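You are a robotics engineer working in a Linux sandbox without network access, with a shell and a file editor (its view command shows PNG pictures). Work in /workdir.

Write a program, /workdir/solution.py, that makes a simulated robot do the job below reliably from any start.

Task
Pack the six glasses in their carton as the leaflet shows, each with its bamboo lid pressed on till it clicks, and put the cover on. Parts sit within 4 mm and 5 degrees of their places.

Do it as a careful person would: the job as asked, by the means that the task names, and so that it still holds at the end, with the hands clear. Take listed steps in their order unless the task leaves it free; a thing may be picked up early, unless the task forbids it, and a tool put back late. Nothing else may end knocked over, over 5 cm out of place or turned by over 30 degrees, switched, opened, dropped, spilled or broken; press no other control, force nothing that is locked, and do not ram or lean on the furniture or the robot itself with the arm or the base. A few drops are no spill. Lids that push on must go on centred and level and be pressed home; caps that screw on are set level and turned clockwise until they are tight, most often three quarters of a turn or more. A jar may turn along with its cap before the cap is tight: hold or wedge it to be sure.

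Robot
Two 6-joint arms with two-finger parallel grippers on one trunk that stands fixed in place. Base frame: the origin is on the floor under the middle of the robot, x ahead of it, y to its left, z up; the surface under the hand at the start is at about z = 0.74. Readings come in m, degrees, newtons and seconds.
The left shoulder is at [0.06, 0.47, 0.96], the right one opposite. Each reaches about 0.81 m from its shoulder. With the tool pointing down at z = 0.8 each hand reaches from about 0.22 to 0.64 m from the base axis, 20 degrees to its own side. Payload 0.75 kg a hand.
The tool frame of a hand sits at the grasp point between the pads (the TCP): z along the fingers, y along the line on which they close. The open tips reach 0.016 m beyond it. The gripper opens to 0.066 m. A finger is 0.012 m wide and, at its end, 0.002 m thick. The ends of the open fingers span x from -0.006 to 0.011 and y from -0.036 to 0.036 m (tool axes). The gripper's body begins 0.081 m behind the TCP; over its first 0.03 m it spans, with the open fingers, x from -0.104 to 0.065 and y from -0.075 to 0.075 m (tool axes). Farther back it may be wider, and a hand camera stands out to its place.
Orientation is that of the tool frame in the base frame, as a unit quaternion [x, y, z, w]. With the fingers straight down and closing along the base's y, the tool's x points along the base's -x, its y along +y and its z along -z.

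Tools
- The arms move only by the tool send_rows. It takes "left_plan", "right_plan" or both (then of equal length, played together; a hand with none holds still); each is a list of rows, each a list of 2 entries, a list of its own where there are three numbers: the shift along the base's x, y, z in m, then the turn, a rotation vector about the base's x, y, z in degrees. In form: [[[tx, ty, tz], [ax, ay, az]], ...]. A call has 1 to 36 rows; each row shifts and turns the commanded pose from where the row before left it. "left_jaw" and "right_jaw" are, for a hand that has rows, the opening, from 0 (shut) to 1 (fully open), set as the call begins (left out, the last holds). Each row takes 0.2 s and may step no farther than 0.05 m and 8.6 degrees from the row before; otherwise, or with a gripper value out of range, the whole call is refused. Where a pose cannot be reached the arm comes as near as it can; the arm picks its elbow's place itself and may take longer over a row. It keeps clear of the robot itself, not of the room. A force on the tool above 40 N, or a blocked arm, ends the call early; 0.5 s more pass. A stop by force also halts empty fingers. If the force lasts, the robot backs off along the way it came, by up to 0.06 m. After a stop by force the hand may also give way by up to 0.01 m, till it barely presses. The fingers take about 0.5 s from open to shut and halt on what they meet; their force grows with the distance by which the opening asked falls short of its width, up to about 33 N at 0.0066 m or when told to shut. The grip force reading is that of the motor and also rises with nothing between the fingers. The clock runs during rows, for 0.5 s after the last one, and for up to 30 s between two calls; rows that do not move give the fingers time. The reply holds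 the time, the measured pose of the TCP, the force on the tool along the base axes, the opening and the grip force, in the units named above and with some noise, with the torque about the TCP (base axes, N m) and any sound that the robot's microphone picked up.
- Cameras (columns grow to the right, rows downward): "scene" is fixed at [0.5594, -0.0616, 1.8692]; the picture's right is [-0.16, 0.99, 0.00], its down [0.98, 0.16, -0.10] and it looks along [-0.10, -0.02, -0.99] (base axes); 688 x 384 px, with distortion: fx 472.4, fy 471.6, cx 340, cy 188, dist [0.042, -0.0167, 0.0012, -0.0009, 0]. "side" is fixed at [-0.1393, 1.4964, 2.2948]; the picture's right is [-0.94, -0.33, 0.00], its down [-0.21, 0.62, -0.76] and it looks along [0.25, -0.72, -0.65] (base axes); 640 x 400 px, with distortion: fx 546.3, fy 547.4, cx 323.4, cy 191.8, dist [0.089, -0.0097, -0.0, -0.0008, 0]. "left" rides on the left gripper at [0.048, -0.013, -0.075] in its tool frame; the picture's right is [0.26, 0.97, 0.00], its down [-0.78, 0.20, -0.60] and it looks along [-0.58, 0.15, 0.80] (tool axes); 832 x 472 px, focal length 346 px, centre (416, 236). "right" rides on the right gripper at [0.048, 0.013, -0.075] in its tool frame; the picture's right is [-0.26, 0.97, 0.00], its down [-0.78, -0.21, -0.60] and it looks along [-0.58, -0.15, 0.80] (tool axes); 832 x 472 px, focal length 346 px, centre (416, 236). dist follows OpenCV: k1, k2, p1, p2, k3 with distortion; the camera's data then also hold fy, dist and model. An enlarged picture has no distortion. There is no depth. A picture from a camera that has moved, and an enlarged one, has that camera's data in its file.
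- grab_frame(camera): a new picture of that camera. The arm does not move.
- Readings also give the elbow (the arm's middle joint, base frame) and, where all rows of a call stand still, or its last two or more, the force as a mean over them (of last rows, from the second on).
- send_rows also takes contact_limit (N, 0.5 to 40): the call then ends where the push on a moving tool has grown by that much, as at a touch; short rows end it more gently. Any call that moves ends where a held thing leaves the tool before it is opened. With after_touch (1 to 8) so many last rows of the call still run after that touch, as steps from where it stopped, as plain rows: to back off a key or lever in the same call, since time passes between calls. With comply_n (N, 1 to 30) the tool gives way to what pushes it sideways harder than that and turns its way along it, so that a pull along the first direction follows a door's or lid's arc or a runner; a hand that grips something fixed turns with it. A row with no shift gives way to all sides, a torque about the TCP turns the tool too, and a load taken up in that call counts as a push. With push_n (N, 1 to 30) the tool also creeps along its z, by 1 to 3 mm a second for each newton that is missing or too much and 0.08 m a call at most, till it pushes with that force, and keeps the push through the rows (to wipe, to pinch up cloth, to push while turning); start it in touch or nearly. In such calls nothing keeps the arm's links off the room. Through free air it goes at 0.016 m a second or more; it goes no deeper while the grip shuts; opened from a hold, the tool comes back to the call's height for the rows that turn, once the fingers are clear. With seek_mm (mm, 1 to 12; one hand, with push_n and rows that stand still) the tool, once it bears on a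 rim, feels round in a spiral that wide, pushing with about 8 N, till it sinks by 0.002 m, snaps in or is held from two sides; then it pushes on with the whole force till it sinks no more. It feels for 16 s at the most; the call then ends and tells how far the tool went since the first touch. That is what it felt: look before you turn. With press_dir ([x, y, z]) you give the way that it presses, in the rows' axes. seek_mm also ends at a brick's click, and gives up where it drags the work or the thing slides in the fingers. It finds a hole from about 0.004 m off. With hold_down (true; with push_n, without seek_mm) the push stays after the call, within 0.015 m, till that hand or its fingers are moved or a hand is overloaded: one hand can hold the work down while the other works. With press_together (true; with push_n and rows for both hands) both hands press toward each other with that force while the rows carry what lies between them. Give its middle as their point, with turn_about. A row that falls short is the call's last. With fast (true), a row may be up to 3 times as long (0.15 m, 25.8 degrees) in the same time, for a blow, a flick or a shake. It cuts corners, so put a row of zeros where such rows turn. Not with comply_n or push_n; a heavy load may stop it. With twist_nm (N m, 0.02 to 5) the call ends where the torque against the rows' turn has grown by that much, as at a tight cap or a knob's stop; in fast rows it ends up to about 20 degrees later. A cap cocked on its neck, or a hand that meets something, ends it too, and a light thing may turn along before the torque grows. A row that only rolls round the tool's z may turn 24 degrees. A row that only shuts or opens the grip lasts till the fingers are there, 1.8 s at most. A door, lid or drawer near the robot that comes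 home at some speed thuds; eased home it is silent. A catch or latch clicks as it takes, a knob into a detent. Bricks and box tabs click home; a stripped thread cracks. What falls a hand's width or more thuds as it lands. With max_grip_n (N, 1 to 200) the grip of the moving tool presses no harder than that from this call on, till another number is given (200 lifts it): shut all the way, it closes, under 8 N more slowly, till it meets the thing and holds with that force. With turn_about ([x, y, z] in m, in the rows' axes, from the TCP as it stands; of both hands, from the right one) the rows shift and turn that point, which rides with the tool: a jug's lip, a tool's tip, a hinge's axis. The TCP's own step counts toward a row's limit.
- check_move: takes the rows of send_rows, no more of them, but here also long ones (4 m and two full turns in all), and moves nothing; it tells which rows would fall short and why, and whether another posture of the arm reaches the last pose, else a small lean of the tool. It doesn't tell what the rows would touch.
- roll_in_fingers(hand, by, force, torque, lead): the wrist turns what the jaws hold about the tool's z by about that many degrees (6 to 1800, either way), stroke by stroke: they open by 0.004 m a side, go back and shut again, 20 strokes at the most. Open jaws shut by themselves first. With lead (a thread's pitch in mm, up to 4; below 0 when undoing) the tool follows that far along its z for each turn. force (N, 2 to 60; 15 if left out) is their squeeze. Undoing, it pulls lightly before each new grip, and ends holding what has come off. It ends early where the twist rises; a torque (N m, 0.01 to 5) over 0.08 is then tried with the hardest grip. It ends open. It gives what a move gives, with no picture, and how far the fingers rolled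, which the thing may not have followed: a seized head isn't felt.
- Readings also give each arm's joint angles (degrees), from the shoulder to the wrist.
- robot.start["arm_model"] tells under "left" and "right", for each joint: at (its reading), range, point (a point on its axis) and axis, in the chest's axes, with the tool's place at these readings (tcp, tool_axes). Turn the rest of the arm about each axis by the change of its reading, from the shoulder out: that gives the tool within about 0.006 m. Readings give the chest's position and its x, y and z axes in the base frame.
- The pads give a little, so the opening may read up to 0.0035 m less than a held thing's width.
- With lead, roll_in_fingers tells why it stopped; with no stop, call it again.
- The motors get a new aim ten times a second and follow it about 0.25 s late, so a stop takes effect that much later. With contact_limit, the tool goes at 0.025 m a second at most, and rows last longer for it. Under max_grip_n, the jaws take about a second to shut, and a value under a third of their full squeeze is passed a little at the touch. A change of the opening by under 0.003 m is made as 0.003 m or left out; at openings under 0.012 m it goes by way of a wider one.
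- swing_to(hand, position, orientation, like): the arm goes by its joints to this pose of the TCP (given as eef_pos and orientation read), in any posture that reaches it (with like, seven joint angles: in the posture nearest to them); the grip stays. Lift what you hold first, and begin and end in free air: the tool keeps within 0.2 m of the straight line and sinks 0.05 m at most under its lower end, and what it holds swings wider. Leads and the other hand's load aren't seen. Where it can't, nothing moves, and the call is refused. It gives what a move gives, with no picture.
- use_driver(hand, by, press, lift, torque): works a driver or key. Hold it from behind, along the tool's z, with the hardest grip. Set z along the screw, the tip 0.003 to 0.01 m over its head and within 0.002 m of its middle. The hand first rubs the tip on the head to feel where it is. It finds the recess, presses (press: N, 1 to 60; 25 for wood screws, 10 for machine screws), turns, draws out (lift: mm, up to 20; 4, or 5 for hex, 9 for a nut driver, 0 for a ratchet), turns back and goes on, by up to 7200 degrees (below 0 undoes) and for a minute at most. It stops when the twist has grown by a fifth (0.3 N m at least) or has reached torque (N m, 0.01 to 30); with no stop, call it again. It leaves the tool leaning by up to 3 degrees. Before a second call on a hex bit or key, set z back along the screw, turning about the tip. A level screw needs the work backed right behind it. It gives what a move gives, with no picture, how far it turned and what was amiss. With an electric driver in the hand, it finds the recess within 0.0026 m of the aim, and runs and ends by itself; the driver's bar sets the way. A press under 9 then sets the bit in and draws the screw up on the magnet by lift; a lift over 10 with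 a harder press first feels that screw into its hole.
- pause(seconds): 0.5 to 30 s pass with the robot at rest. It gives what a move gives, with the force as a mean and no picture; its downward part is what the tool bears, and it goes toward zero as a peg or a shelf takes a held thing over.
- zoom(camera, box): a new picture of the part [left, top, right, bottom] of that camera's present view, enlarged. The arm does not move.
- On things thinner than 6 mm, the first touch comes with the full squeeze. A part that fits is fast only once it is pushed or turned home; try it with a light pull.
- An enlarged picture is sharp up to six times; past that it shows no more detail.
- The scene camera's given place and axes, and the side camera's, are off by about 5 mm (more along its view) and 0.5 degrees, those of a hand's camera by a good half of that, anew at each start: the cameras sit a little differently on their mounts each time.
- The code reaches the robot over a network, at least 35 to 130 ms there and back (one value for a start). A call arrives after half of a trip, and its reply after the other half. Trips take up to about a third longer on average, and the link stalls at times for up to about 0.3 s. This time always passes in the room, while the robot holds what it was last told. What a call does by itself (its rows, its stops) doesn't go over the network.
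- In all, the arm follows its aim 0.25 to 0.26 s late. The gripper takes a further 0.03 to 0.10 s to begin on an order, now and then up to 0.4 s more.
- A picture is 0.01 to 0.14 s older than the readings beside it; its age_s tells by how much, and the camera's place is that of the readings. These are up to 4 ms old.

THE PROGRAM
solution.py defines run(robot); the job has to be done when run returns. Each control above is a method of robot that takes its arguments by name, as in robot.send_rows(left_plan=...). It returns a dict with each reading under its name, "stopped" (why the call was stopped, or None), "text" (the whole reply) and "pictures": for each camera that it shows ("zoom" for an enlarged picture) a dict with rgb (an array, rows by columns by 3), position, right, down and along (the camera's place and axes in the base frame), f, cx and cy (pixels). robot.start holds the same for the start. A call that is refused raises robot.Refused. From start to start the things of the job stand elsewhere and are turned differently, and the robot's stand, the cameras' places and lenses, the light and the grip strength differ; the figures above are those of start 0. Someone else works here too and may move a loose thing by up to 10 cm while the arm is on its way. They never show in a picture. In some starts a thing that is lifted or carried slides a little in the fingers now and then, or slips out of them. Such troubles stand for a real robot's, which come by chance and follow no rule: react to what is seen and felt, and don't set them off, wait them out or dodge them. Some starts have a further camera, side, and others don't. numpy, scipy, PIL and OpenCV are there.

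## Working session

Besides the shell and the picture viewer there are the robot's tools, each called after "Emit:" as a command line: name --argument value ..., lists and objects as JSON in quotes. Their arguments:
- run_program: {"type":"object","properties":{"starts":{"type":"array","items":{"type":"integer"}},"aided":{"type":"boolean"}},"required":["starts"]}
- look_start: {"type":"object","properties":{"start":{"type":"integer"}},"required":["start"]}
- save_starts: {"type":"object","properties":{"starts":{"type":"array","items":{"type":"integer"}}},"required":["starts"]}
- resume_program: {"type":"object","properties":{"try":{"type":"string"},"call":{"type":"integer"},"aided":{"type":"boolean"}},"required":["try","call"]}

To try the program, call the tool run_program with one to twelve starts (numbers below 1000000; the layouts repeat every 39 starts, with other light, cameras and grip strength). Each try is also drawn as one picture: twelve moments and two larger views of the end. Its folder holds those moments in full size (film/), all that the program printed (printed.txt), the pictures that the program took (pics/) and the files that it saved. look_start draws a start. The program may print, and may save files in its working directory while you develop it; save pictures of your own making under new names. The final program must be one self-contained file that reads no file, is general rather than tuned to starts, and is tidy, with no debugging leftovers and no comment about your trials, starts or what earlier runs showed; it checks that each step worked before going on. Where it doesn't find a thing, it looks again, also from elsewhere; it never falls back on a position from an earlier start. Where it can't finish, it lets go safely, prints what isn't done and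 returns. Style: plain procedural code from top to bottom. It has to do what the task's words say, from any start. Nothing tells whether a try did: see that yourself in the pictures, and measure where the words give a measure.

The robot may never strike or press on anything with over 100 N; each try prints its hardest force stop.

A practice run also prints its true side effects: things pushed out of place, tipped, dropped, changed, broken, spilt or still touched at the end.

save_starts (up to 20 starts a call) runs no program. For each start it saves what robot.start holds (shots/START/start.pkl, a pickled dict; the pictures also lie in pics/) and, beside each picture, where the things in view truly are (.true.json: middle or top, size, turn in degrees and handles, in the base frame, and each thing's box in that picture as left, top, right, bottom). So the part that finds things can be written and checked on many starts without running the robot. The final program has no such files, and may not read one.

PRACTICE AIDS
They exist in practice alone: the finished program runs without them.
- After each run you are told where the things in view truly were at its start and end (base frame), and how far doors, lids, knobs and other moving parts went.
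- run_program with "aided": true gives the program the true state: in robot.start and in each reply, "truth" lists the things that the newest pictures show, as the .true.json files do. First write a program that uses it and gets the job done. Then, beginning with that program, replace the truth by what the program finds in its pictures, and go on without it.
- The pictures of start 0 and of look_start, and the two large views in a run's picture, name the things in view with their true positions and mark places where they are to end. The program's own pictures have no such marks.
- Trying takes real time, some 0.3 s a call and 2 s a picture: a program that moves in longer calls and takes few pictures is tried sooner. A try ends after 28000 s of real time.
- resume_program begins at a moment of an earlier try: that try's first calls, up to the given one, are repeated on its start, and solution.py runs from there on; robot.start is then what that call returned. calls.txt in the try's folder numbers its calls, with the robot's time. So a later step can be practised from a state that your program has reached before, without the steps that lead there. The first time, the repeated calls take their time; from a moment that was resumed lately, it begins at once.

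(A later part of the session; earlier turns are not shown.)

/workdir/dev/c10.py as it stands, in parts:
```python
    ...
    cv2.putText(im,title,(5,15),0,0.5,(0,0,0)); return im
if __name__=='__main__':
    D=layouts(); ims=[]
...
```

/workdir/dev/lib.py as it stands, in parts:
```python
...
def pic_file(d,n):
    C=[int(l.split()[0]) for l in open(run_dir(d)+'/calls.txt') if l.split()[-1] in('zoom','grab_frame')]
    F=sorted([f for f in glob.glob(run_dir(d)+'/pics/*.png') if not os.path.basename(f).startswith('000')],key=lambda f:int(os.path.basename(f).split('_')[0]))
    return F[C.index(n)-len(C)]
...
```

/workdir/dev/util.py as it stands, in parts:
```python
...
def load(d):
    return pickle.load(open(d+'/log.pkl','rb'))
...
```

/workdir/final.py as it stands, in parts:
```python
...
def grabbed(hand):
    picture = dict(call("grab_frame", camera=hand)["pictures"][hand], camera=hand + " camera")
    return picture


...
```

Emit:
run_program --starts '[1050,1051,1052,1053,1054,1055,1056,1057,1058,1059,1060,1061]'

```text
start 1050: the program ran to its end; ended at 1207 s after 907 calls; force stops 0; side effects: none; picture: runs/063_start1050/film.png
truly, at the start (base frame, m): six-cell carton middle [0.426, -0.065, 0.779], turned -107.0 degrees; small can glass middle [0.464, 0.369, 0.801], turned 94.0 degrees; small can glass middle [0.47, 0.275, 0.801], turned 134.0 degrees; small can glass middle [0.475, 0.18, 0.801], turned 174.0 degrees; small can glass middle [0.55, 0.375, 0.801], turned -146.0 degrees; small can glass middle [0.555, 0.28, 0.801], turned -106.0 degrees; small can glass middle [0.66, 0.18, 0.796], turned -6.0 degrees; long divider middle [0.385, -0.335, 0.785], turned -90.0 degrees; short divider middle [0.347,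 -0.335, 0.785], turned -90.0 degrees; short divider middle [0.309, -0.335, 0.785], turned -90.0 degrees; straw box middle [0.51, -0.482, 0.795], turned 0.0 degrees; brush tube middle [0.35, -0.475, 0.801], turned 90.0 degrees; carton cover middle [0.51, -0.33, 0.796], turned -90.0 degrees; small bamboo lid middle [0.378, 0.364, 0.753], turned 94.0 degrees; small bamboo lid middle [0.384, 0.269, 0.753], turned 149.0 degrees; small bamboo lid middle [0.39, 0.174, 0.753], turned -156.0 degrees
truly, at the end (base frame, m): six-cell carton middle [0.356, 0.005, 0.779], turned -178.0 degrees; small can glass middle [0.418, -0.01, 0.8], turned 175.0 degrees; small can glass middle [0.356, -0.012, 0.8], turned 39.0 degrees; small can glass middle [0.354, 0.05, 0.8], turned 60.0 degrees; small can glass middle [0.417, 0.052, 0.8], turned 95.0 degrees; small can glass middle [0.293, -0.015, 0.8], turned -140.0 degrees; small can glass middle [0.292, 0.048, 0.8], turned -17.0 degrees; long divider middle [0.355, 0.018, 0.784], turned 2.0 degrees; short divider middle [0.324, 0.016, 0.784], turned 91.0 degrees; short divider middle [0.386, 0.018, 0.784], turned 91.0 degrees; straw box middle [0.371, -0.058, 0.794], turned -178.0 degrees; brush tube middle [0.277, -0.06, 0.8], turned -88.0 degrees; carton cover middle [0.354, 0.004, 0.846], turned -179.0 degrees; small bamboo lid middle [0.417, 0.052, 0.855], turned -116.0 degrees; small bamboo lid middle [0.293, -0.015, 0.855], turned -64.0 degrees; small bamboo lid middle [0.292, 0.048, 0.855], turned -170.0 degrees
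All is packed, the lids have clicked and the cover is on.

start 1051: the program ran to its end; ended at 1356 s after 935 calls; force stops 0; side effects: none; picture: runs/063_start1051/film.png
truly, at the start (base frame, m): six-cell carton middle [0.433, -0.015, 0.779], turned 25.0 degrees; small can glass middle [0.537, 0.386, 0.801], turned 85.0 degrees; small can glass middle [0.528, 0.291, 0.801], turned 125.0 degrees; small can glass middle [0.52, 0.196, 0.801], turned 165.0 degrees; small can glass middle [0.622, 0.378, 0.801], turned -155.0 degrees; small can glass middle [0.614, 0.284, 0.801], turned -115.0 degrees; small can glass middle [0.606, 0.189, 0.801], turned -75.0 degrees; long divider middle [0.435, -0.285, 0.785], turned -90.0 degrees; short divider middle [0.397, -0.285, 0.785], turned -90.0 degrees; short divider middle [0.359, -0.285, 0.785], turned -90.0 degrees; straw box middle [0.56, -0.432, 0.795], turned 0.0 degrees; brush tube middle [0.4, -0.425, 0.801], turned 90.0 degrees; carton cover middle [0.56, -0.28, 0.796], turned -90.0 degrees; small bamboo lid middle [0.451, 0.393, 0.753], turned 85.0 degrees; small bamboo lid middle [0.443, 0.298, 0.753], turned 140.0 degrees; small bamboo lid middle [0.435, 0.204, 0.753], turned -165.0 degrees
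truly, at the end (base frame, m): six-cell carton middle [0.404, -0.001, 0.779], turned 176.0 degrees; small can glass middle [0.406, 0.045, 0.8], turned 17.0 degrees; small can glass middle [0.402, -0.019, 0.8], turned 87.0 degrees; small can glass middle [0.466, -0.022, 0.8], turned -175.0 degrees; small can glass middle [0.345, 0.047, 0.8], turned 172.0 degrees; small can glass middle [0.34, -0.014, 0.8], turned -153.0 degrees; small can glass middle [0.469, 0.042, 0.8], turned -88.0 degrees; long divider middle [0.405, 0.013, 0.784], turned -3.0 degrees; short divider middle [0.373, 0.015, 0.784], turned 87.0 degrees; short divider middle [0.436, 0.01, 0.784], turned 86.0 degrees; straw box middle [0.415, -0.065, 0.794], turned 177.0 degrees; brush tube middle [0.32, -0.059, 0.8], turned -107.0 degrees; carton cover middle [0.403, 0.0, 0.846], turned 177.0 degrees; small bamboo lid middle [0.345, 0.047, 0.855], turned -128.0 degrees; small bamboo lid middle [0.34, -0.014, 0.855], turned 101.0 degrees; small bamboo lid middle [0.469, 0.042, 0.855], turned -73.0 degrees
All is packed, the lids have clicked and the cover is on.

start 1052: the program ran to its end; ended at 1261 s after 976 calls; force stops 0; side effects: none; picture: runs/063_start1052/film.png
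truly, at the start (base frame, m): six-cell carton middle [0.453, -0.069, 0.779], turned -94.0 degrees; small can glass middle [0.47, 0.317, 0.801], turned 88.0 degrees; small can glass middle [0.468, 0.222, 0.801], turned 128.0 degrees; small can glass middle [0.465, 0.127, 0.801], turned 168.0 degrees; small can glass middle [0.556, 0.315, 0.801], turned -152.0 degrees; small can glass middle [0.725, 0.28, 0.796], turned 103.0 degrees; small can glass middle [0.567, 0.155, 0.801], turned -175.0 degrees; long divider middle [0.389, -0.319, 0.785], turned -92.0 degrees; short divider middle [0.351, -0.318, 0.785], turned -92.0 degrees; short divider middle [0.313, -0.316, 0.785], turned -92.0 degrees; straw box middle [0.51, -0.469, 0.795], turned -2.0 degrees; brush tube middle [0.35, -0.458, 0.801], turned 88.0 degrees; carton cover middle [0.514, -0.317, 0.796], turned -92.0 degrees; small bamboo lid middle [0.385, 0.319, 0.753], turned 88.0 degrees; small bamboo lid middle [0.382, 0.224, 0.753], turned 143.0 degrees; small bamboo lid middle [0.386, 0.103, 0.753], turned 95.0 degrees
truly, at the end (base frame, m): six-cell carton middle [0.353, -0.031, 0.779], turned 178.0 degrees; small can glass middle [0.355, 0.015, 0.8], turned -54.0 degrees; small can glass middle [0.353, -0.048, 0.8], turned 167.0 degrees; small can glass middle [0.415, -0.049, 0.8], turned 117.0 degrees; small can glass middle [0.417, 0.012, 0.8], turned 137.0 degrees; small can glass middle [0.294, 0.014, 0.8], turned -153.0 degrees; small can glass middle [0.291, -0.049, 0.8], turned 163.0 degrees; long divider middle [0.354, -0.018, 0.784], turned -1.0 degrees; short divider middle [0.322, -0.018, 0.784], turned 88.0 degrees; short divider middle [0.385, -0.019, 0.784], turned 89.0 degrees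; straw box middle [0.365, -0.096, 0.794], turned 179.0 degrees; brush tube middle [0.271, -0.091, 0.8], turned -94.0 degrees; carton cover middle [0.352, -0.03, 0.846], turned 178.0 degrees; small bamboo lid middle [0.294, 0.014, 0.855], turned -151.0 degrees; small bamboo lid middle [0.291, -0.049, 0.855], turned -87.0 degrees; small bamboo lid middle [0.417, 0.012, 0.855], turned 8.0 degrees
All is packed, the lids have clicked and the cover is on.

start 1053: the program ran to its end; ended at 1324 s after 987 calls; force stops 0; side effects: none; picture: runs/063_start1053/film.png
truly, at the start (base frame, m): six-cell carton middle [0.476, -0.125, 0.779], turned -177.0 degrees; small can glass middle [0.461, 0.271, 0.801], turned 90.0 degrees; small can glass middle [0.462, 0.176, 0.801], turned 130.0 degrees; small can glass middle [0.462, 0.081, 0.801], turned 170.0 degrees; small can glass middle [0.547, 0.271, 0.801], turned -150.0 degrees; small can glass middle [0.721, 0.108, 0.796], turned -178.0 degrees; small can glass middle [0.548, 0.081, 0.801], turned -70.0 degrees; long divider middle [0.385, -0.435, 0.785], turned -90.0 degrees; short divider middle [0.347, -0.435, 0.785], turned -90.0 degrees; short divider middle [0.309, -0.435, 0.785], turned -90.0 degrees; straw box middle [0.51, -0.582, 0.795], turned 0.0 degrees; brush tube middle [0.35, -0.575, 0.801], turned 90.0 degrees; carton cover middle [0.51, -0.43, 0.796], turned -90.0 degrees; small bamboo lid middle [0.375, 0.27, 0.753], turned 90.0 degrees; small bamboo lid middle [0.376, 0.175, 0.753], turned 145.0 degrees; small bamboo lid middle [0.376, 0.08, 0.753], turned -160.0 degrees
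truly, at the end (base frame, m): six-cell carton middle [0.349, -0.087, 0.779], turned -180.0 degrees; small can glass middle [0.411, -0.105, 0.8], turned -13.0 degrees; small can glass middle [0.351, -0.105, 0.8], turned 166.0 degrees; small can glass middle [0.35, -0.042, 0.8], turned 176.0 degrees; small can glass middle [0.413, -0.041, 0.8], turned -140.0 degrees; small can glass middle [0.286, -0.042, 0.8], turned -64.0 degrees; small can glass middle [0.287, -0.105, 0.8], turned -74.0 degrees; long divider middle [0.35, -0.074, 0.784], turned 0.0 degrees; short divider middle [0.318, -0.074, 0.784], turned 90.0 degrees; short divider middle [0.382, -0.073, 0.784], turned 91.0 degrees; straw box middle [0.363, -0.15, 0.794], turned 0.0 degrees; brush tube middle [0.27, -0.15, 0.8], turned -75.0 degrees; carton cover middle [0.348, -0.087, 0.846], turned 0.0 degrees; small bamboo lid middle [0.413, -0.042, 0.857], turned -50.0 degrees; small bamboo lid middle [0.287, -0.105, 0.855], turned -128.0 degrees; small bamboo lid middle [0.286, -0.042, 0.855], turned 156.0 degrees
All is packed, the lids have clicked and the cover is on.

start 1054: the program ran to its end; ended at 1339 s after 982 calls; force stops 0; side effects: none; picture: runs/063_start1054/film.png
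truly, at the start (base frame, m): six-cell carton middle [0.415, -0.065, 0.779], turned 27.0 degrees; small can glass middle [0.483, 0.32, 0.801], turned 90.0 degrees; small can glass middle [0.483, 0.225, 0.801], turned 130.0 degrees; small can glass middle [0.479, 0.108, 0.801], turned -98.0 degrees; small can glass middle [0.569, 0.32, 0.801], turned -150.0 degrees; small can glass middle [0.569, 0.225, 0.801], turned -110.0 degrees; small can glass middle [0.569, 0.13, 0.801], turned -70.0 degrees; long divider middle [0.385, -0.335, 0.785], turned -90.0 degrees; short divider middle [0.347, -0.335, 0.785], turned -90.0 degrees; short divider middle [0.309, -0.335, 0.785], turned -90.0 degrees; straw box middle [0.51, -0.482, 0.795], turned 0.0 degrees; brush tube middle [0.35, -0.475, 0.801], turned 90.0 degrees; carton cover middle [0.51, -0.33, 0.796], turned -90.0 degrees; small bamboo lid middle [0.397, 0.32, 0.753], turned 90.0 degrees; small bamboo lid middle [0.397, 0.225, 0.753], turned 145.0 degrees; small bamboo lid middle [0.402, 0.11, 0.753], turned 11.0 degrees
truly, at the end (base frame, m): six-cell carton middle [0.36, -0.036, 0.779], turned -180.0 degrees; small can glass middle [0.359, -0.055, 0.8], turned 125.0 degrees; small can glass middle [0.36, 0.008, 0.8], turned -5.0 degrees; small can glass middle [0.424, -0.054, 0.8], turned -132.0 degrees; small can glass middle [0.423, 0.007, 0.8], turned -175.0 degrees; small can glass middle [0.298, 0.009, 0.8], turned -124.0 degrees; small can glass middle [0.298, -0.055, 0.8], turned -89.0 degrees; long divider middle [0.36, -0.023, 0.784], turned 0.0 degrees; short divider middle [0.329, -0.024, 0.784], turned 90.0 degrees; short divider middle [0.393, -0.023, 0.784], turned 90.0 degrees; straw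 box middle [0.374, -0.098, 0.794], turned -180.0 degrees; brush tube middle [0.28, -0.1, 0.8], turned -90.0 degrees; carton cover middle [0.36, -0.036, 0.846], turned 180.0 degrees; small bamboo lid middle [0.423, 0.007, 0.855], turned -70.0 degrees; small bamboo lid middle [0.298, -0.055, 0.855], turned -145.0 degrees; small bamboo lid middle [0.298, 0.009, 0.855], turned -3.0 degrees
All is packed, the lids have clicked and the cover is on.

start 1055: the program ran to its end; ended at 1270 s after 967 calls; force stops 0; side effects: none; picture: runs/063_start1055/film.png
truly, at the start (base frame, m): six-cell carton middle [0.509, -0.069, 0.779], turned 18.0 degrees; small can glass middle [0.475, 0.379, 0.801], turned 88.0 degrees; small can glass middle [0.399, 0.277, 0.801], turned -118.0 degrees; small can glass middle [0.489, 0.178, 0.801], turned 163.0 degrees; small can glass middle [0.561, 0.375, 0.801], turned -152.0 degrees; small can glass middle [0.557, 0.28, 0.801], turned -112.0 degrees; small can glass middle [0.702, 0.247, 0.796], turned 16.0 degrees; long divider middle [0.385, -0.335, 0.785], turned -90.0 degrees; short divider middle [0.347, -0.335, 0.785], turned -90.0 degrees; short divider middle [0.309, -0.335, 0.785], turned -90.0 degrees; straw box middle [0.51, -0.482, 0.795], turned 0.0 degrees; brush tube middle [0.35, -0.475, 0.801], turned 90.0 degrees; carton cover middle [0.51, -0.33, 0.796], turned -90.0 degrees; small bamboo lid middle [0.389, 0.382, 0.753], turned 88.0 degrees; small bamboo lid middle [0.334, 0.03, 0.748], turned 98.0 degrees; small bamboo lid middle [0.382, 0.193, 0.753], turned -162.0 degrees
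truly, at the end (base frame, m): six-cell carton middle [0.354, 0.007, 0.779], turned 179.0 degrees; small can glass middle [0.351, -0.011, 0.8], turned 127.0 degrees; small can glass middle [0.416, -0.011, 0.8], turned -23.0 degrees; small can glass middle [0.355, 0.053, 0.8], turned 137.0 degrees; small can glass middle [0.29, -0.011, 0.8], turned 172.0 degrees; small can glass middle [0.418, 0.05, 0.8], turned 172.0 degrees; small can glass middle [0.293, 0.054, 0.8], turned -9.0 degrees; long divider middle [0.354, 0.02, 0.784], turned -1.0 degrees; short divider middle [0.323, 0.021, 0.784], turned 88.0 degrees; short divider middle [0.385, 0.02, 0.784], turned 89.0 degrees; straw box middle [0.366, -0.056, 0.794], turned 179.0 degrees; brush tube middle [0.273, -0.054, 0.8], turned -91.0 degrees; carton cover middle [0.353, 0.008, 0.846], turned 178.0 degrees; small bamboo lid middle [0.293, 0.054, 0.855], turned -118.0 degrees; small bamboo lid middle [0.418, 0.05, 0.855], turned 173.0 degrees; small bamboo lid middle [0.29, -0.011, 0.855], turned -18.0 degrees
All is packed, the lids have clicked and the cover is on.

start 1056: the program ran to its end; ended at 1269 s after 961 calls; force stops 0; side effects: none; picture: runs/063_start1056/film.png
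truly, at the start (base frame, m): six-cell carton middle [0.469, 0.042, 0.779], turned 33.0 degrees; small can glass middle [0.472, 0.435, 0.801], turned 90.0 degrees; small can glass middle [0.485, 0.334, 0.801], turned 48.0 degrees; small can glass middle [0.474, 0.245, 0.801], turned 170.0 degrees; small can glass middle [0.558, 0.436, 0.801], turned -150.0 degrees; small can glass middle [0.678, 0.277, 0.796], turned 23.0 degrees; small can glass middle [0.56, 0.246, 0.801], turned -70.0 degrees; long divider middle [0.385, -0.235, 0.785], turned -90.0 degrees; short divider middle [0.347, -0.235, 0.785], turned -90.0 degrees; short divider middle [0.309, -0.235, 0.785], turned -90.0 degrees; straw box middle [0.51, -0.382, 0.795], turned 0.0 degrees; brush tube middle [0.35, -0.375, 0.801], turned 90.0 degrees; carton cover middle [0.51, -0.23, 0.796], turned -90.0 degrees; small bamboo lid middle [0.386, 0.435, 0.753], turned 90.0 degrees; small bamboo lid middle [0.387, 0.34, 0.753], turned 145.0 degrees; small bamboo lid middle [0.388, 0.245, 0.753], turned -160.0 degrees
truly, at the end (base frame, m): six-cell carton middle [0.355, 0.004, 0.779], turned -179.0 degrees; small can glass middle [0.417, -0.01, 0.8], turned 126.0 degrees; small can glass middle [0.356, 0.05, 0.8], turned -96.0 degrees; small can glass middle [0.357, -0.014, 0.8], turned -149.0 degrees; small can glass middle [0.418, 0.05, 0.8], turned 76.0 degrees; small can glass middle [0.295, 0.049, 0.8], turned -6.0 degrees; small can glass middle [0.292, -0.014, 0.8], turned -88.0 degrees; long divider middle [0.356, 0.019, 0.784], turned 1.0 degrees; short divider middle [0.325, 0.018, 0.784], turned 91.0 degrees; short divider middle [0.387, 0.018, 0.784], turned 91.0 degrees; straw box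 middle [0.369, -0.059, 0.794], turned -179.0 degrees; brush tube middle [0.276, -0.059, 0.8], turned -164.0 degrees; carton cover middle [0.356, 0.006, 0.846], turned -179.0 degrees; small bamboo lid middle [0.418, 0.05, 0.855], turned -133.0 degrees; small bamboo lid middle [0.292, -0.014, 0.855], turned -54.0 degrees; small bamboo lid middle [0.295, 0.049, 0.855], turned -9.0 degrees
All is packed, the lids have clicked and the cover is on.

start 1057: the program ran to its end; ended at 1161 s after 882 calls; force stops 0; side effects: none; picture: runs/063_start1057/film.png
truly, at the start (base frame, m): six-cell carton middle [0.44, -0.032, 0.779], turned 104.0 degrees; small can glass middle [0.477, 0.364, 0.801], turned 88.0 degrees; small can glass middle [0.473, 0.269, 0.801], turned 128.0 degrees; small can glass middle [0.469, 0.174, 0.801], turned 168.0 degrees; small can glass middle [0.563, 0.361, 0.801], turned -152.0 degrees; small can glass middle [0.675, 0.261, 0.796], turned 69.0 degrees; small can glass middle [0.555, 0.171, 0.801], turned -72.0 degrees; long divider middle [0.385, -0.335, 0.785], turned -90.0 degrees; short divider middle [0.347, -0.335, 0.785], turned -90.0 degrees; short divider middle [0.309, -0.335, 0.785], turned -90.0 degrees; straw box middle [0.51, -0.482, 0.795], turned 0.0 degrees; brush tube middle [0.35, -0.475, 0.801], turned 90.0 degrees; carton cover middle [0.51, -0.33, 0.796], turned -90.0 degrees; small bamboo lid middle [0.391, 0.368, 0.753], turned 88.0 degrees; small bamboo lid middle [0.387, 0.273, 0.753], turned 143.0 degrees; small bamboo lid middle [0.383, 0.178, 0.753], turned -162.0 degrees
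truly, at the end (base frame, m): six-cell carton middle [0.354, 0.011, 0.779], turned 179.0 degrees; small can glass middle [0.356, 0.058, 0.8], turned -94.0 degrees; small can glass middle [0.353, -0.005, 0.8], turned 163.0 degrees; small can glass middle [0.416, -0.009, 0.8], turned 138.0 degrees; small can glass middle [0.29, -0.005, 0.8], turned 141.0 degrees; small can glass middle [0.294, 0.058, 0.8], turned 38.0 degrees; small can glass middle [0.417, 0.054, 0.8], turned -179.0 degrees; long divider middle [0.354, 0.025, 0.784], turned -1.0 degrees; short divider middle [0.323, 0.025, 0.784], turned 88.0 degrees; short divider middle [0.385, 0.024, 0.784], turned 89.0 degrees; straw box middle [0.367, -0.053, 0.794], turned 179.0 degrees; brush tube middle [0.273, -0.05, 0.8], turned -92.0 degrees; carton cover middle [0.353, 0.011, 0.846], turned 179.0 degrees; small bamboo lid middle [0.294, 0.058, 0.855], turned 71.0 degrees; small bamboo lid middle [0.29, -0.005, 0.855], turned -73.0 degrees; small bamboo lid middle [0.417, 0.054, 0.855], turned -179.0 degrees
All is packed, the lids have clicked and the cover is on.

start 1058: the program ran to its end; ended at 1297 s after 958 calls; force stops 0; side effects: none; picture: runs/063_start1058/film.png
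truly, at the start (base frame, m): six-cell carton middle [0.476, -0.135, 0.779], turned -9.0 degrees; small can glass middle [0.533, 0.27, 0.801], turned 90.0 degrees; small can glass middle [0.533, 0.175, 0.801], turned 130.0 degrees; small can glass middle [0.533, 0.08, 0.801], turned 170.0 degrees; small can glass middle [0.619, 0.27, 0.801], turned -150.0 degrees; small can glass middle [0.734, 0.166, 0.796], turned -162.0 degrees; small can glass middle [0.632, 0.129, 0.801], turned 31.0 degrees; long divider middle [0.435, -0.385, 0.785], turned -90.0 degrees; short divider middle [0.397, -0.385, 0.785], turned -90.0 degrees; short divider middle [0.359, -0.385, 0.785], turned -90.0 degrees; straw box middle [0.56, -0.532, 0.795], turned 0.0 degrees; brush tube middle [0.4, -0.525, 0.801], turned 90.0 degrees; carton cover middle [0.56, -0.38, 0.796], turned -90.0 degrees; small bamboo lid middle [0.447, 0.27, 0.753], turned 90.0 degrees; small bamboo lid middle [0.447, 0.175, 0.753], turned 145.0 degrees; small bamboo lid middle [0.458, 0.046, 0.753], turned 89.0 degrees
truly, at the end (base frame, m): six-cell carton middle [0.41, -0.089, 0.779], turned 179.0 degrees; small can glass middle [0.411, -0.044, 0.8], turned 50.0 degrees; small can glass middle [0.411, -0.105, 0.8], turned 150.0 degrees; small can glass middle [0.473, -0.105, 0.8], turned 117.0 degrees; small can glass middle [0.473, -0.044, 0.8], turned -157.0 degrees; small can glass middle [0.349, -0.044, 0.8], turned -122.0 degrees; small can glass middle [0.346, -0.106, 0.8], turned 10.0 degrees; long divider middle [0.411, -0.075, 0.784], turned -1.0 degrees; short divider middle [0.38, -0.075, 0.784], turned 89.0 degrees; short divider middle [0.442, -0.076, 0.784], turned 89.0 degrees; straw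 box middle [0.423, -0.151, 0.794], turned 179.0 degrees; brush tube middle [0.328, -0.151, 0.8], turned -77.0 degrees; carton cover middle [0.409, -0.09, 0.846], turned 179.0 degrees; small bamboo lid middle [0.349, -0.044, 0.855], turned 174.0 degrees; small bamboo lid middle [0.346, -0.106, 0.855], turned -147.0 degrees; small bamboo lid middle [0.473, -0.044, 0.855], turned 11.0 degrees
All is packed, the lids have clicked and the cover is on.

start 1059: the program ran to its end; ended at 1278 s after 949 calls; force stops 0; side effects: none; picture: runs/063_start1059/film.png
truly, at the start (base frame, m): six-cell carton middle [0.583, -0.118, 0.779], turned 2.0 degrees; small can glass middle [0.586, 0.293, 0.801], turned 85.0 degrees; small can glass middle [0.577, 0.199, 0.801], turned 125.0 degrees; small can glass middle [0.568, 0.104, 0.801], turned 165.0 degrees; small can glass middle [0.672, 0.285, 0.801], turned -155.0 degrees; small can glass middle [0.663, 0.191, 0.801], turned -115.0 degrees; small can glass middle [0.654, 0.096, 0.801], turned -75.0 degrees; long divider middle [0.487, -0.412, 0.785], turned -89.0 degrees; short divider middle [0.449, -0.413, 0.785], turned -89.0 degrees; short divider middle [0.411, -0.414, 0.785], turned -89.0 degrees; straw box middle [0.615, -0.557, 0.795], turned 1.0 degrees; brush tube middle [0.455, -0.553, 0.801], turned 91.0 degrees; carton cover middle [0.612, -0.405, 0.796], turned -89.0 degrees; small bamboo lid middle [0.501, 0.301, 0.753], turned 85.0 degrees; small bamboo lid middle [0.492, 0.207, 0.753], turned 140.0 degrees; small bamboo lid middle [0.483, 0.112, 0.753], turned -165.0 degrees
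truly, at the end (base frame, m): six-cell carton middle [0.453, -0.047, 0.779], turned 178.0 degrees; small can glass middle [0.456, -0.002, 0.8], turned 72.0 degrees; small can glass middle [0.454, -0.065, 0.8], turned 137.0 degrees; small can glass middle [0.516, -0.067, 0.8], turned 117.0 degrees; small can glass middle [0.389, -0.063, 0.8], turned 168.0 degrees; small can glass middle [0.517, -0.004, 0.8], turned -118.0 degrees; small can glass middle [0.392, 0.001, 0.8], turned -43.0 degrees; long divider middle [0.454, -0.034, 0.784], turned 178.0 degrees; short divider middle [0.423, -0.032, 0.784], turned 88.0 degrees; short divider middle [0.484, -0.035, 0.784], turned 88.0 degrees; straw box middle [0.463, -0.111, 0.794], turned -2.0 degrees; brush tube middle [0.369, -0.106, 0.8], turned 43.0 degrees; carton cover middle [0.452, -0.047, 0.846], turned 178.0 degrees; small bamboo lid middle [0.392, 0.001, 0.855], turned 103.0 degrees; small bamboo lid middle [0.389, -0.063, 0.855], turned 176.0 degrees; small bamboo lid middle [0.517, -0.004, 0.855], turned -93.0 degrees
All is packed, the lids have clicked and the cover is on.

start 1060: the program ran to its end; ended at 1411 s after 1016 calls; force stops 0; side effects: none; picture: runs/063_start1060/film.png
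truly, at the start (base frame, m): six-cell carton middle [0.41, -0.017, 0.779], turned -103.0 degrees; small can glass middle [0.463, 0.389, 0.801], turned 91.0 degrees; small can glass middle [0.464, 0.294, 0.801], turned 131.0 degrees; small can glass middle [0.466, 0.199, 0.801], turned 171.0 degrees; small can glass middle [0.549, 0.39, 0.801], turned -149.0 degrees; small can glass middle [0.671, 0.326, 0.796], turned -150.0 degrees; small can glass middle [0.552, 0.2, 0.801], turned -69.0 degrees; long divider middle [0.387, -0.287, 0.785], turned -90.0 degrees; short divider middle [0.349, -0.287, 0.785], turned -90.0 degrees; short divider middle [0.311, -0.287, 0.785], turned -90.0 degrees; straw box middle [0.512, -0.435, 0.795], turned 0.0 degrees; brush tube middle [0.352, -0.427, 0.801], turned 90.0 degrees; carton cover middle [0.512, -0.283, 0.796], turned -90.0 degrees; small bamboo lid middle [0.377, 0.388, 0.753], turned 91.0 degrees; small bamboo lid middle [0.378, 0.293, 0.753], turned 146.0 degrees; small bamboo lid middle [0.38, 0.198, 0.753], turned -159.0 degrees
truly, at the end (base frame, m): six-cell carton middle [0.351, 0.013, 0.779], turned 180.0 degrees; small can glass middle [0.415, -0.004, 0.8], turned 126.0 degrees; small can glass middle [0.352, -0.006, 0.8], turned -174.0 degrees; small can glass middle [0.352, 0.057, 0.8], turned -74.0 degrees; small can glass middle [0.289, 0.058, 0.8], turned -37.0 degrees; small can glass middle [0.289, -0.005, 0.8], turned 169.0 degrees; small can glass middle [0.413, 0.057, 0.8], turned -95.0 degrees; long divider middle [0.352, 0.026, 0.784], turned 0.0 degrees; short divider middle [0.32, 0.026, 0.784], turned 90.0 degrees; short divider middle [0.383, 0.026, 0.784], turned 90.0 degrees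; straw box middle [0.365, -0.05, 0.794], turned 180.0 degrees; brush tube middle [0.271, -0.051, 0.8], turned -105.0 degrees; carton cover middle [0.351, 0.014, 0.846], turned 180.0 degrees; small bamboo lid middle [0.413, 0.057, 0.855], turned -145.0 degrees; small bamboo lid middle [0.289, -0.005, 0.855], turned 51.0 degrees; small bamboo lid middle [0.289, 0.058, 0.855], turned -175.0 degrees
All is packed, the lids have clicked and the cover is on.

start 1061: the program ran to its end; ended at 1226 s after 947 calls; force stops 0; side effects: none; picture: runs/063_start1061/film.png
truly, at the start (base frame, m): six-cell carton middle [0.486, -0.076, 0.779], turned -174.0 degrees; small can glass middle [0.52, 0.389, 0.801], turned 89.0 degrees; small can glass middle [0.519, 0.294, 0.801], turned 129.0 degrees; small can glass middle [0.519, 0.199, 0.801], turned 169.0 degrees; small can glass middle [0.606, 0.388, 0.801], turned -151.0 degrees; small can glass middle [0.605, 0.293, 0.801], turned -111.0 degrees; small can glass middle [0.605, 0.198, 0.801], turned -71.0 degrees; long divider middle [0.437, -0.333, 0.785], turned -91.0 degrees; short divider middle [0.399, -0.333, 0.785], turned -91.0 degrees; short divider middle [0.361, -0.332, 0.785], turned -91.0 degrees; straw box middle [0.56, -0.482, 0.795], turned -1.0 degrees; brush tube middle [0.4, -0.473, 0.801], turned 89.0 degrees; carton cover middle [0.562, -0.33, 0.796], turned -91.0 degrees; small bamboo lid middle [0.434, 0.39, 0.753], turned 89.0 degrees; small bamboo lid middle [0.433, 0.295, 0.753], turned 144.0 degrees; small bamboo lid middle [0.433, 0.2, 0.753], turned -161.0 degrees
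truly, at the end (base frame, m): six-cell carton middle [0.404, 0.006, 0.779], turned 179.0 degrees; small can glass middle [0.404, -0.013, 0.8], turned 98.0 degrees; small can glass middle [0.406, 0.051, 0.8], turned -35.0 degrees; small can glass middle [0.466, -0.012, 0.8], turned -165.0 degrees; small can glass middle [0.467, 0.049, 0.8], turned -176.0 degrees; small can glass middle [0.341, -0.01, 0.8], turned -146.0 degrees; small can glass middle [0.342, 0.052, 0.8], turned -81.0 degrees; long divider middle [0.404, 0.019, 0.784], turned -1.0 degrees; short divider middle [0.373, 0.019, 0.784], turned 90.0 degrees; short divider middle [0.435, 0.018, 0.784], turned -91.0 degrees; straw box middle [0.418, -0.057, 0.794], turned -1.0 degrees; brush tube middle [0.322, -0.057, 0.8], turned -91.0 degrees; carton cover middle [0.403, 0.005, 0.846], turned 179.0 degrees; small bamboo lid middle [0.342, 0.052, 0.855], turned -131.0 degrees; small bamboo lid middle [0.341, -0.01, 0.855], turned -86.0 degrees; small bamboo lid middle [0.467, 0.049, 0.855], turned -95.0 degrees
All is packed, the lids have clicked and the cover is on.
```

```bash
cd /workdir; cmp solution.py runs/063_start1061/solution.py && echo same; cat runs/063_start1050/pics/$(ls runs/063_start1050/pics | grep zoom.json | tail -1); python3 - <<'P'
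import glob,json,os,cv2,numpy as np
ends={1050:(.356,.005),1051:(.404,-.001),1052:(.353,-.031),1053:(.349,-.087),1054:(.36,-.036),1055:(.354,.007),1056:(.355,.004),1057:(.354,.011),1058:(.41,-.089),1059:(.453,-.047),1060:(.351,.013),1061:(.404,.006)}
A=[];B=[]
for s in ends:
    d=f'runs/063_start{s}'
    F=sorted(glob.glob(d+'/pics/*.png'),key=lambda f:int(os.path.basename(f).split('_')[0]))
    print(s,len(F),[os.path.basename(f) for f in F[-3:]])
    B.append(cv2.putText(cv2.resize(cv2.imread(sorted(glob.glob(d+'/film/*'))[-1]),(420,262),interpolation=cv2.INTER_AREA),str(s),(5,30),0,0.7,(0,255,255),2))
cv2.imwrite('v/b.png',np.vstack([np.hstack(B[i:i+3]) for i in range(0,12,3)]))
P
```

```text
same
{"position": [0.2607, 0.2612, 1.0629], "right": [0.8524, 0.5031, -0.1426], "down": [0.3451, -0.3362, 0.8763], "along": [0.3929, -0.7962, -0.4602], "f": 553.9, "cx": 451.2, "cy": 377.6, "age_s": 0.122}1050 411 ['951_right.png', '956_zoom.png', '957_right.png']
1051 428 ['983_right.png', '988_zoom.png', '989_right.png']
1052 468 ['1022_right.png', '1027_zoom.png', '1028_zoom.png']
1053 477 ['1033_right.png', '1038_zoom.png', '1039_zoom.png']
1054 455 ['1029_right.png', '1034_zoom.png', '1035_zoom.png']
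1055 462 ['1014_right.png', '1019_zoom.png', '1020_right.png']
1056 466 ['1006_right.png', '1011_zoom.png', '1012_right.png']
1057 405 ['928_right.png', '933_zoom.png', '934_right.png']
1058 440 ['1003_right.png', '1008_zoom.png', '1009_zoom.png']
1059 428 ['995_right.png', '1000_zoom.png', '1001_right.png']
1060 478 ['1064_right.png', '1069_zoom.png', '1070_right.png']
1061 458 ['993_right.png', '998_zoom.png', '999_right.png']
```

View /workdir/v/b.png

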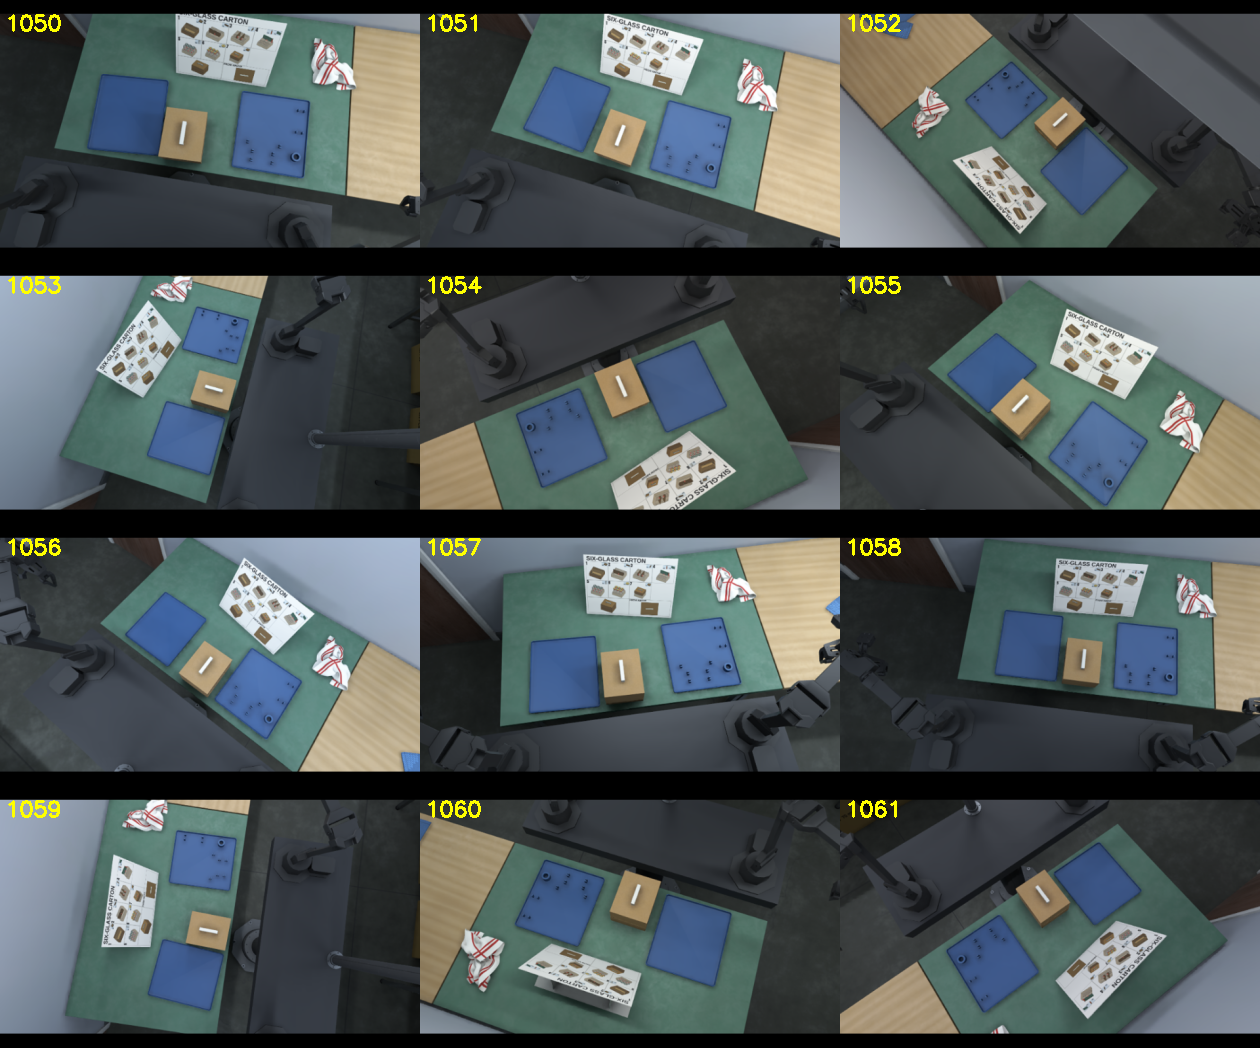

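```bash
cd /workdir; python3 - <<'P'
import glob,json,os,cv2,numpy as np
ends={1050:(.356,.005),1051:(.404,-.001),1052:(.353,-.031),1053:(.349,-.087),1054:(.36,-.036),1055:(.354,.007),1056:(.355,.004),1057:(.354,.011),1058:(.41,-.089),1059:(.453,-.047),1060:(.351,.013),1061:(.404,.006)}
B=[]
for s,(x,y) in ends.items():
    d=f'runs/063_start{s}'
    F=sorted(glob.glob(d+'/pics/*.png'),key=lambda f:int(os.path.basename(f).split('_')[0]))
    J=[json.load(open(f[:-3]+'json')) if os.path.exists(f[:-3]+'json') else {} for f in F]
    scene=[i for i,j in enumerate(J) if j.get('position',[0,0,9])[2]>1.5]
    groups=[i for i in scene if i-1 not in scene]
    last=scene[-1]
    i=[i for i in range(last+1,len(F)) if J[i]['position'][1]>y+0.1][0]
    print(s,'scene looks',len(groups),os.path.basename(F[i]))
    im=cv2.imread(F[i]); h,w=im.shape[:2]; k=min(420/w,300/h); im=cv2.resize(im,None,fx=k,fy=k,interpolation=cv2.INTER_AREA)
    T=np.zeros((300,420,3),np.uint8); T[:im.shape[0],:im.shape[1]]=(255*(im/255.)**0.75).astype(np.uint8)
    B.append(cv2.putText(T,str(s),(5,25),0,0.7,(0,255,255),2))
cv2.imwrite('v/b.png',np.vstack([np.hstack(B[i:i+3]) for i in range(0,12,3)]))
P
```

```text
1050 scene looks 22 924_left.png
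1051 scene looks 23 959_zoom.png
1052 scene looks 22 989_left.png
1053 scene looks 23 1012_zoom.png
1054 scene looks 24 1008_zoom.png
1055 scene looks 22 988_left.png
1056 scene looks 22 976_left.png
1057 scene looks 22 902_zoom.png
1058 scene looks 23 977_zoom.png
1059 scene looks 24 969_zoom.png
1060 scene looks 24 1033_left.png
1061 scene looks 22 969_zoom.png
```

View /workdir/v/b.png

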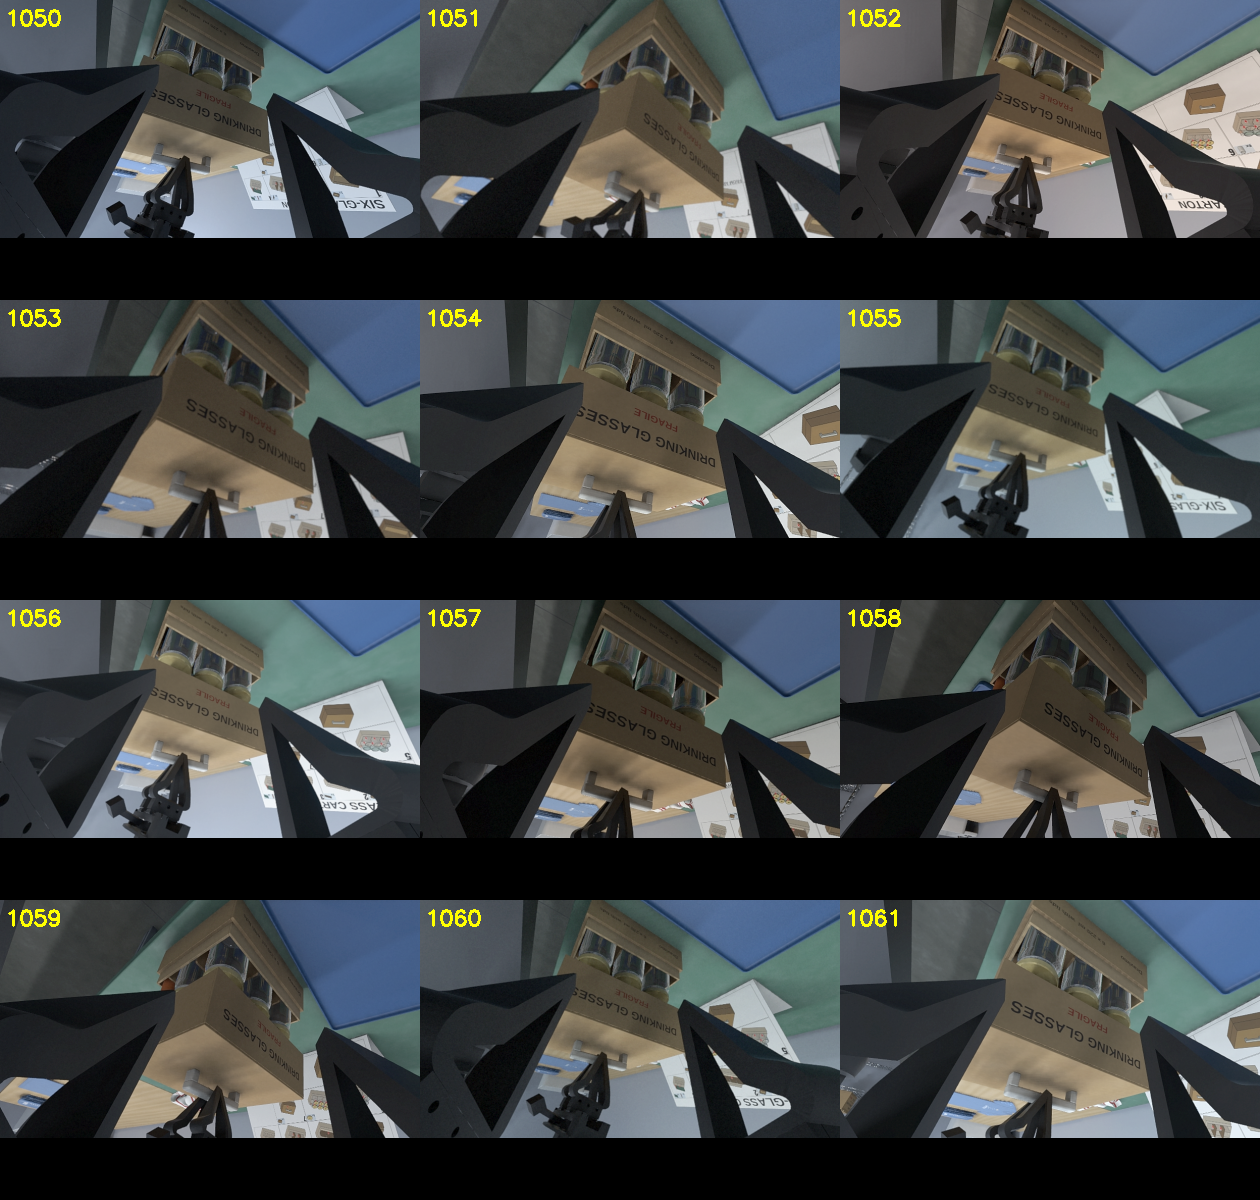

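```bash
cd /workdir; cat > dev/f1.py <<'P'
import glob,json,os,cv2,numpy as np
def files(s):
    d=f'/workdir/runs/063_start{s}'
    F=sorted([f for f in glob.glob(d+'/pics/*.png') if not os.path.basename(f).startswith('000')],key=lambda f:int(os.path.basename(f).split('_')[0]))
    J=[json.load(open(f[:-3]+'json')) for f in F]
    C=[l.split() for l in open(d+'/calls.txt') if l.split()[-1] in('zoom','grab_frame')]
    return F,J,C
def cell(f,t,W=420,H=240,rot=False):
    im=cv2.imread(f); h,w=im.shape[:2]; k=min(W/w,H/h); im=cv2.resize(im,None,fx=k,fy=k,interpolation=cv2.INTER_AREA)
    T=np.zeros((H,W,3),np.uint8); T[:im.shape[0],:im.shape[1]]=(255*(im/255.)**0.75).astype(np.uint8)[::-1,::-1]
    return cv2.putText(T,t,(5,20),0,0.6,(0,255,255),2)
def sheet(B,n=3):
    B=B+[B[0]*0]*(-len(B)%n); cv2.imwrite('/workdir/v/b.png',np.vstack([np.hstack(B[i:i+n]) for i in range(0,len(B),n)]))
if __name__=='__main__':
    B=[]
    for s in range(1050,1062):
        F,J,C=files(s)
        scene=[i for i,j in enumerate(J) if j.get('position',[0,0,9])[2]>1.5]
        G=[i for i in scene if i-1 not in scene]
        print(s,len(F)==len(C),' '.join('%d:%s+%d/%d'%(a,C[a][1].split('.')[0],sum(a<=i<b for i in scene),sum(i not in scene for i in range(a,b))) for a,b in zip(G,G[1:]+[len(F)])))
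        B.append(cell(F[G[-1]-1],str(s)))
    sheet(B)
P
python3 dev/f1.py
```

```text
1050 True 0:13+9/4 13:55+4/4 21:81+4/6 31:117+4/15 50:179+4/17 71:240+4/19 94:302+4/13 111:359+4/13 128:418+4/23 155:489+4/19 178:552+4/21 203:617+4/23 230:681+4/21 255:742+4/21 280:804+4/15 299:865+4/13 316:917+4/13 333:965+4/13 350:1026+4/13 367:1083+4/13 384:1133+2/21
1051 True 0:9+12/8 20:108+12/4 36:139+4/4 44:168+4/6 54:214+4/15 73:284+4/15 92:349+4/17 113:412+4/13 130:474+4/13 147:532+4/21 172:600+4/25 201:664+4/21 226:732+4/19 249:800+4/21 274:860+4/21 299:926+4/15 318:990+4/13 335:1046+4/13 352:1103+4/13 369:1163+4/13 386:1222+4/13 403:1278+2/19
1052 True 0:13+12/4 16:56+6/4 26:83+6/12 44:160+6/15 65:223+6/15 86:276+6/19 111:335+6/13 130:388+6/13 149:446+6/23 178:509+6/21 205:567+6/21 232:629+6/21 259:693+6/21 286:749+6/27 319:848+6/17 342:909+6/15 363:970+6/13 382:1023+6/13 401:1071+6/13 420:1126+6/13 439:1181+2/23
1053 True 0:12+8/4 12:57+8/4 24:84+8/6 38:117+8/17 63:178+8/19 90:249+8/1 99:273+8/19 126:344+8/15 149:404+8/13 170:464+6/23 199:536+6/19 224:604+6/25 255:680+6/25 286:743+6/27 319:815+6/27 352:919+3/15 370:977+3/13 386:1036+3/13 402:1082+3/17 422:1142+3/13 438:1192+3/13 454:1249+2/17
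1054 True 0:12+9/4 13:55+4/4 21:82+4/6 31:122+6/17 54:190+6/15 75:248+6/17 98:307+6/13 117:360+6/13 136:422+4/23 163:491+4/19 186:552+4/21 211:618+4/19 234:679+4/27 265:741+4/23 292:805+4/2 298:833+9/18 325:917+4/17 346:977+4/2 352:1017+9/16 377:1099+4/17 398:1156+4/15 417:1210+4/13 434:1261+2/15
1055 True 0:13+12/4 16:57+6/4 26:84+6/12 44:166+6/19 69:234+6/19 94:292+6/17 117:352+6/13 136:408+6/13 155:471+6/21 182:535+6/21 209:598+6/21 236:660+6/23 265:720+6/21 292:778+6/19 317:848+6/13 336:901+6/15 357:960+6/13 376:1015+6/17 399:1073+6/13 418:1132+6/13 437:1192+4/17
1056 True 0:12+12/4 16:57+6/4 26:85+6/7 39:130+6/26 71:206+6/15 92:262+6/19 117:326+6/13 136:380+6/13 155:443+6/21 182:511+6/21 209:573+6/21 236:644+6/25 267:714+6/21 294:772+6/23 323:836+6/13 342:893+6/13 361:944+6/13 380:1002+6/15 401:1066+6/13 420:1127+4/13 437:1188+2/23
1057 True 0:12+9/4 13:55+4/4 21:82+4/6 31:118+4/15 50:177+4/15 69:234+4/17 90:292+4/13 107:348+4/13 124:407+4/23 151:465+4/21 176:520+4/21 201:584+4/21 226:640+4/21 251:698+4/21 276:763+4/13 293:813+4/15 312:869+4/13 329:932+4/13 346:977+4/13 363:1036+4/13 380:1084+2/19
1058 True 0:9+9/4 13:53+4/4 21:79+4/12 37:162+4/17 58:226+4/15 77:279+4/19 100:337+4/13 117:391+4/13 134:454+4/25 163:518+4/21 188:575+4/2 194:611+9/23 226:673+4/19 249:729+4/21 274:788+4/25 303:883+4/13 320:950+4/17 341:1004+4/17 362:1059+4/13 379:1107+4/15 398:1161+4/15 417:1211+2/17
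1059 True 0:9+8/4 12:50+4/4 20:76+4/12 36:148+4/15 55:207+4/17 76:269+4/15 95:326+4/13 112:379+4/13 129:441+3/2 134:470+3/2 139:489+3/23 165:554+3/27 195:617+3/21 219:673+3/23 245:734+3/21 269:793+3/27 299:891+3/13 315:942+3/19 337:1001+3/13 353:1055+3/15 371:1106+3/13 387:1155+3/13 403:1201+2/19
1060 True 0:13+9/4 13:56+6/4 23:83+6/6 35:120+6/17 58:190+6/17 81:251+6/19 106:315+6/13 125:370+6/13 144:428+6/23 173:499+6/21 200:556+6/21 227:618+6/3 236:657+9/24 269:743+6/21 296:805+4/29 329:929+4/2 335:956+9/20 364:1042+4/13 381:1093+4/13 398:1154+4/15 417:1212+4/13 434:1268+4/13 451:1328+2/21
1061 True 0:13+12/4 16:57+6/4 26:85+6/6 38:120+6/15 59:181+6/19 84:240+6/15 105:298+6/13 124:351+6/13 143:410+6/21 170:482+6/25 201:544+6/19 226:604+6/23 255:661+6/21 282:729+6/21 309:785+6/17 332:845+6/17 355:908+6/13 374:969+6/13 393:1022+6/15 414:1081+6/13 433:1145+4/17
```

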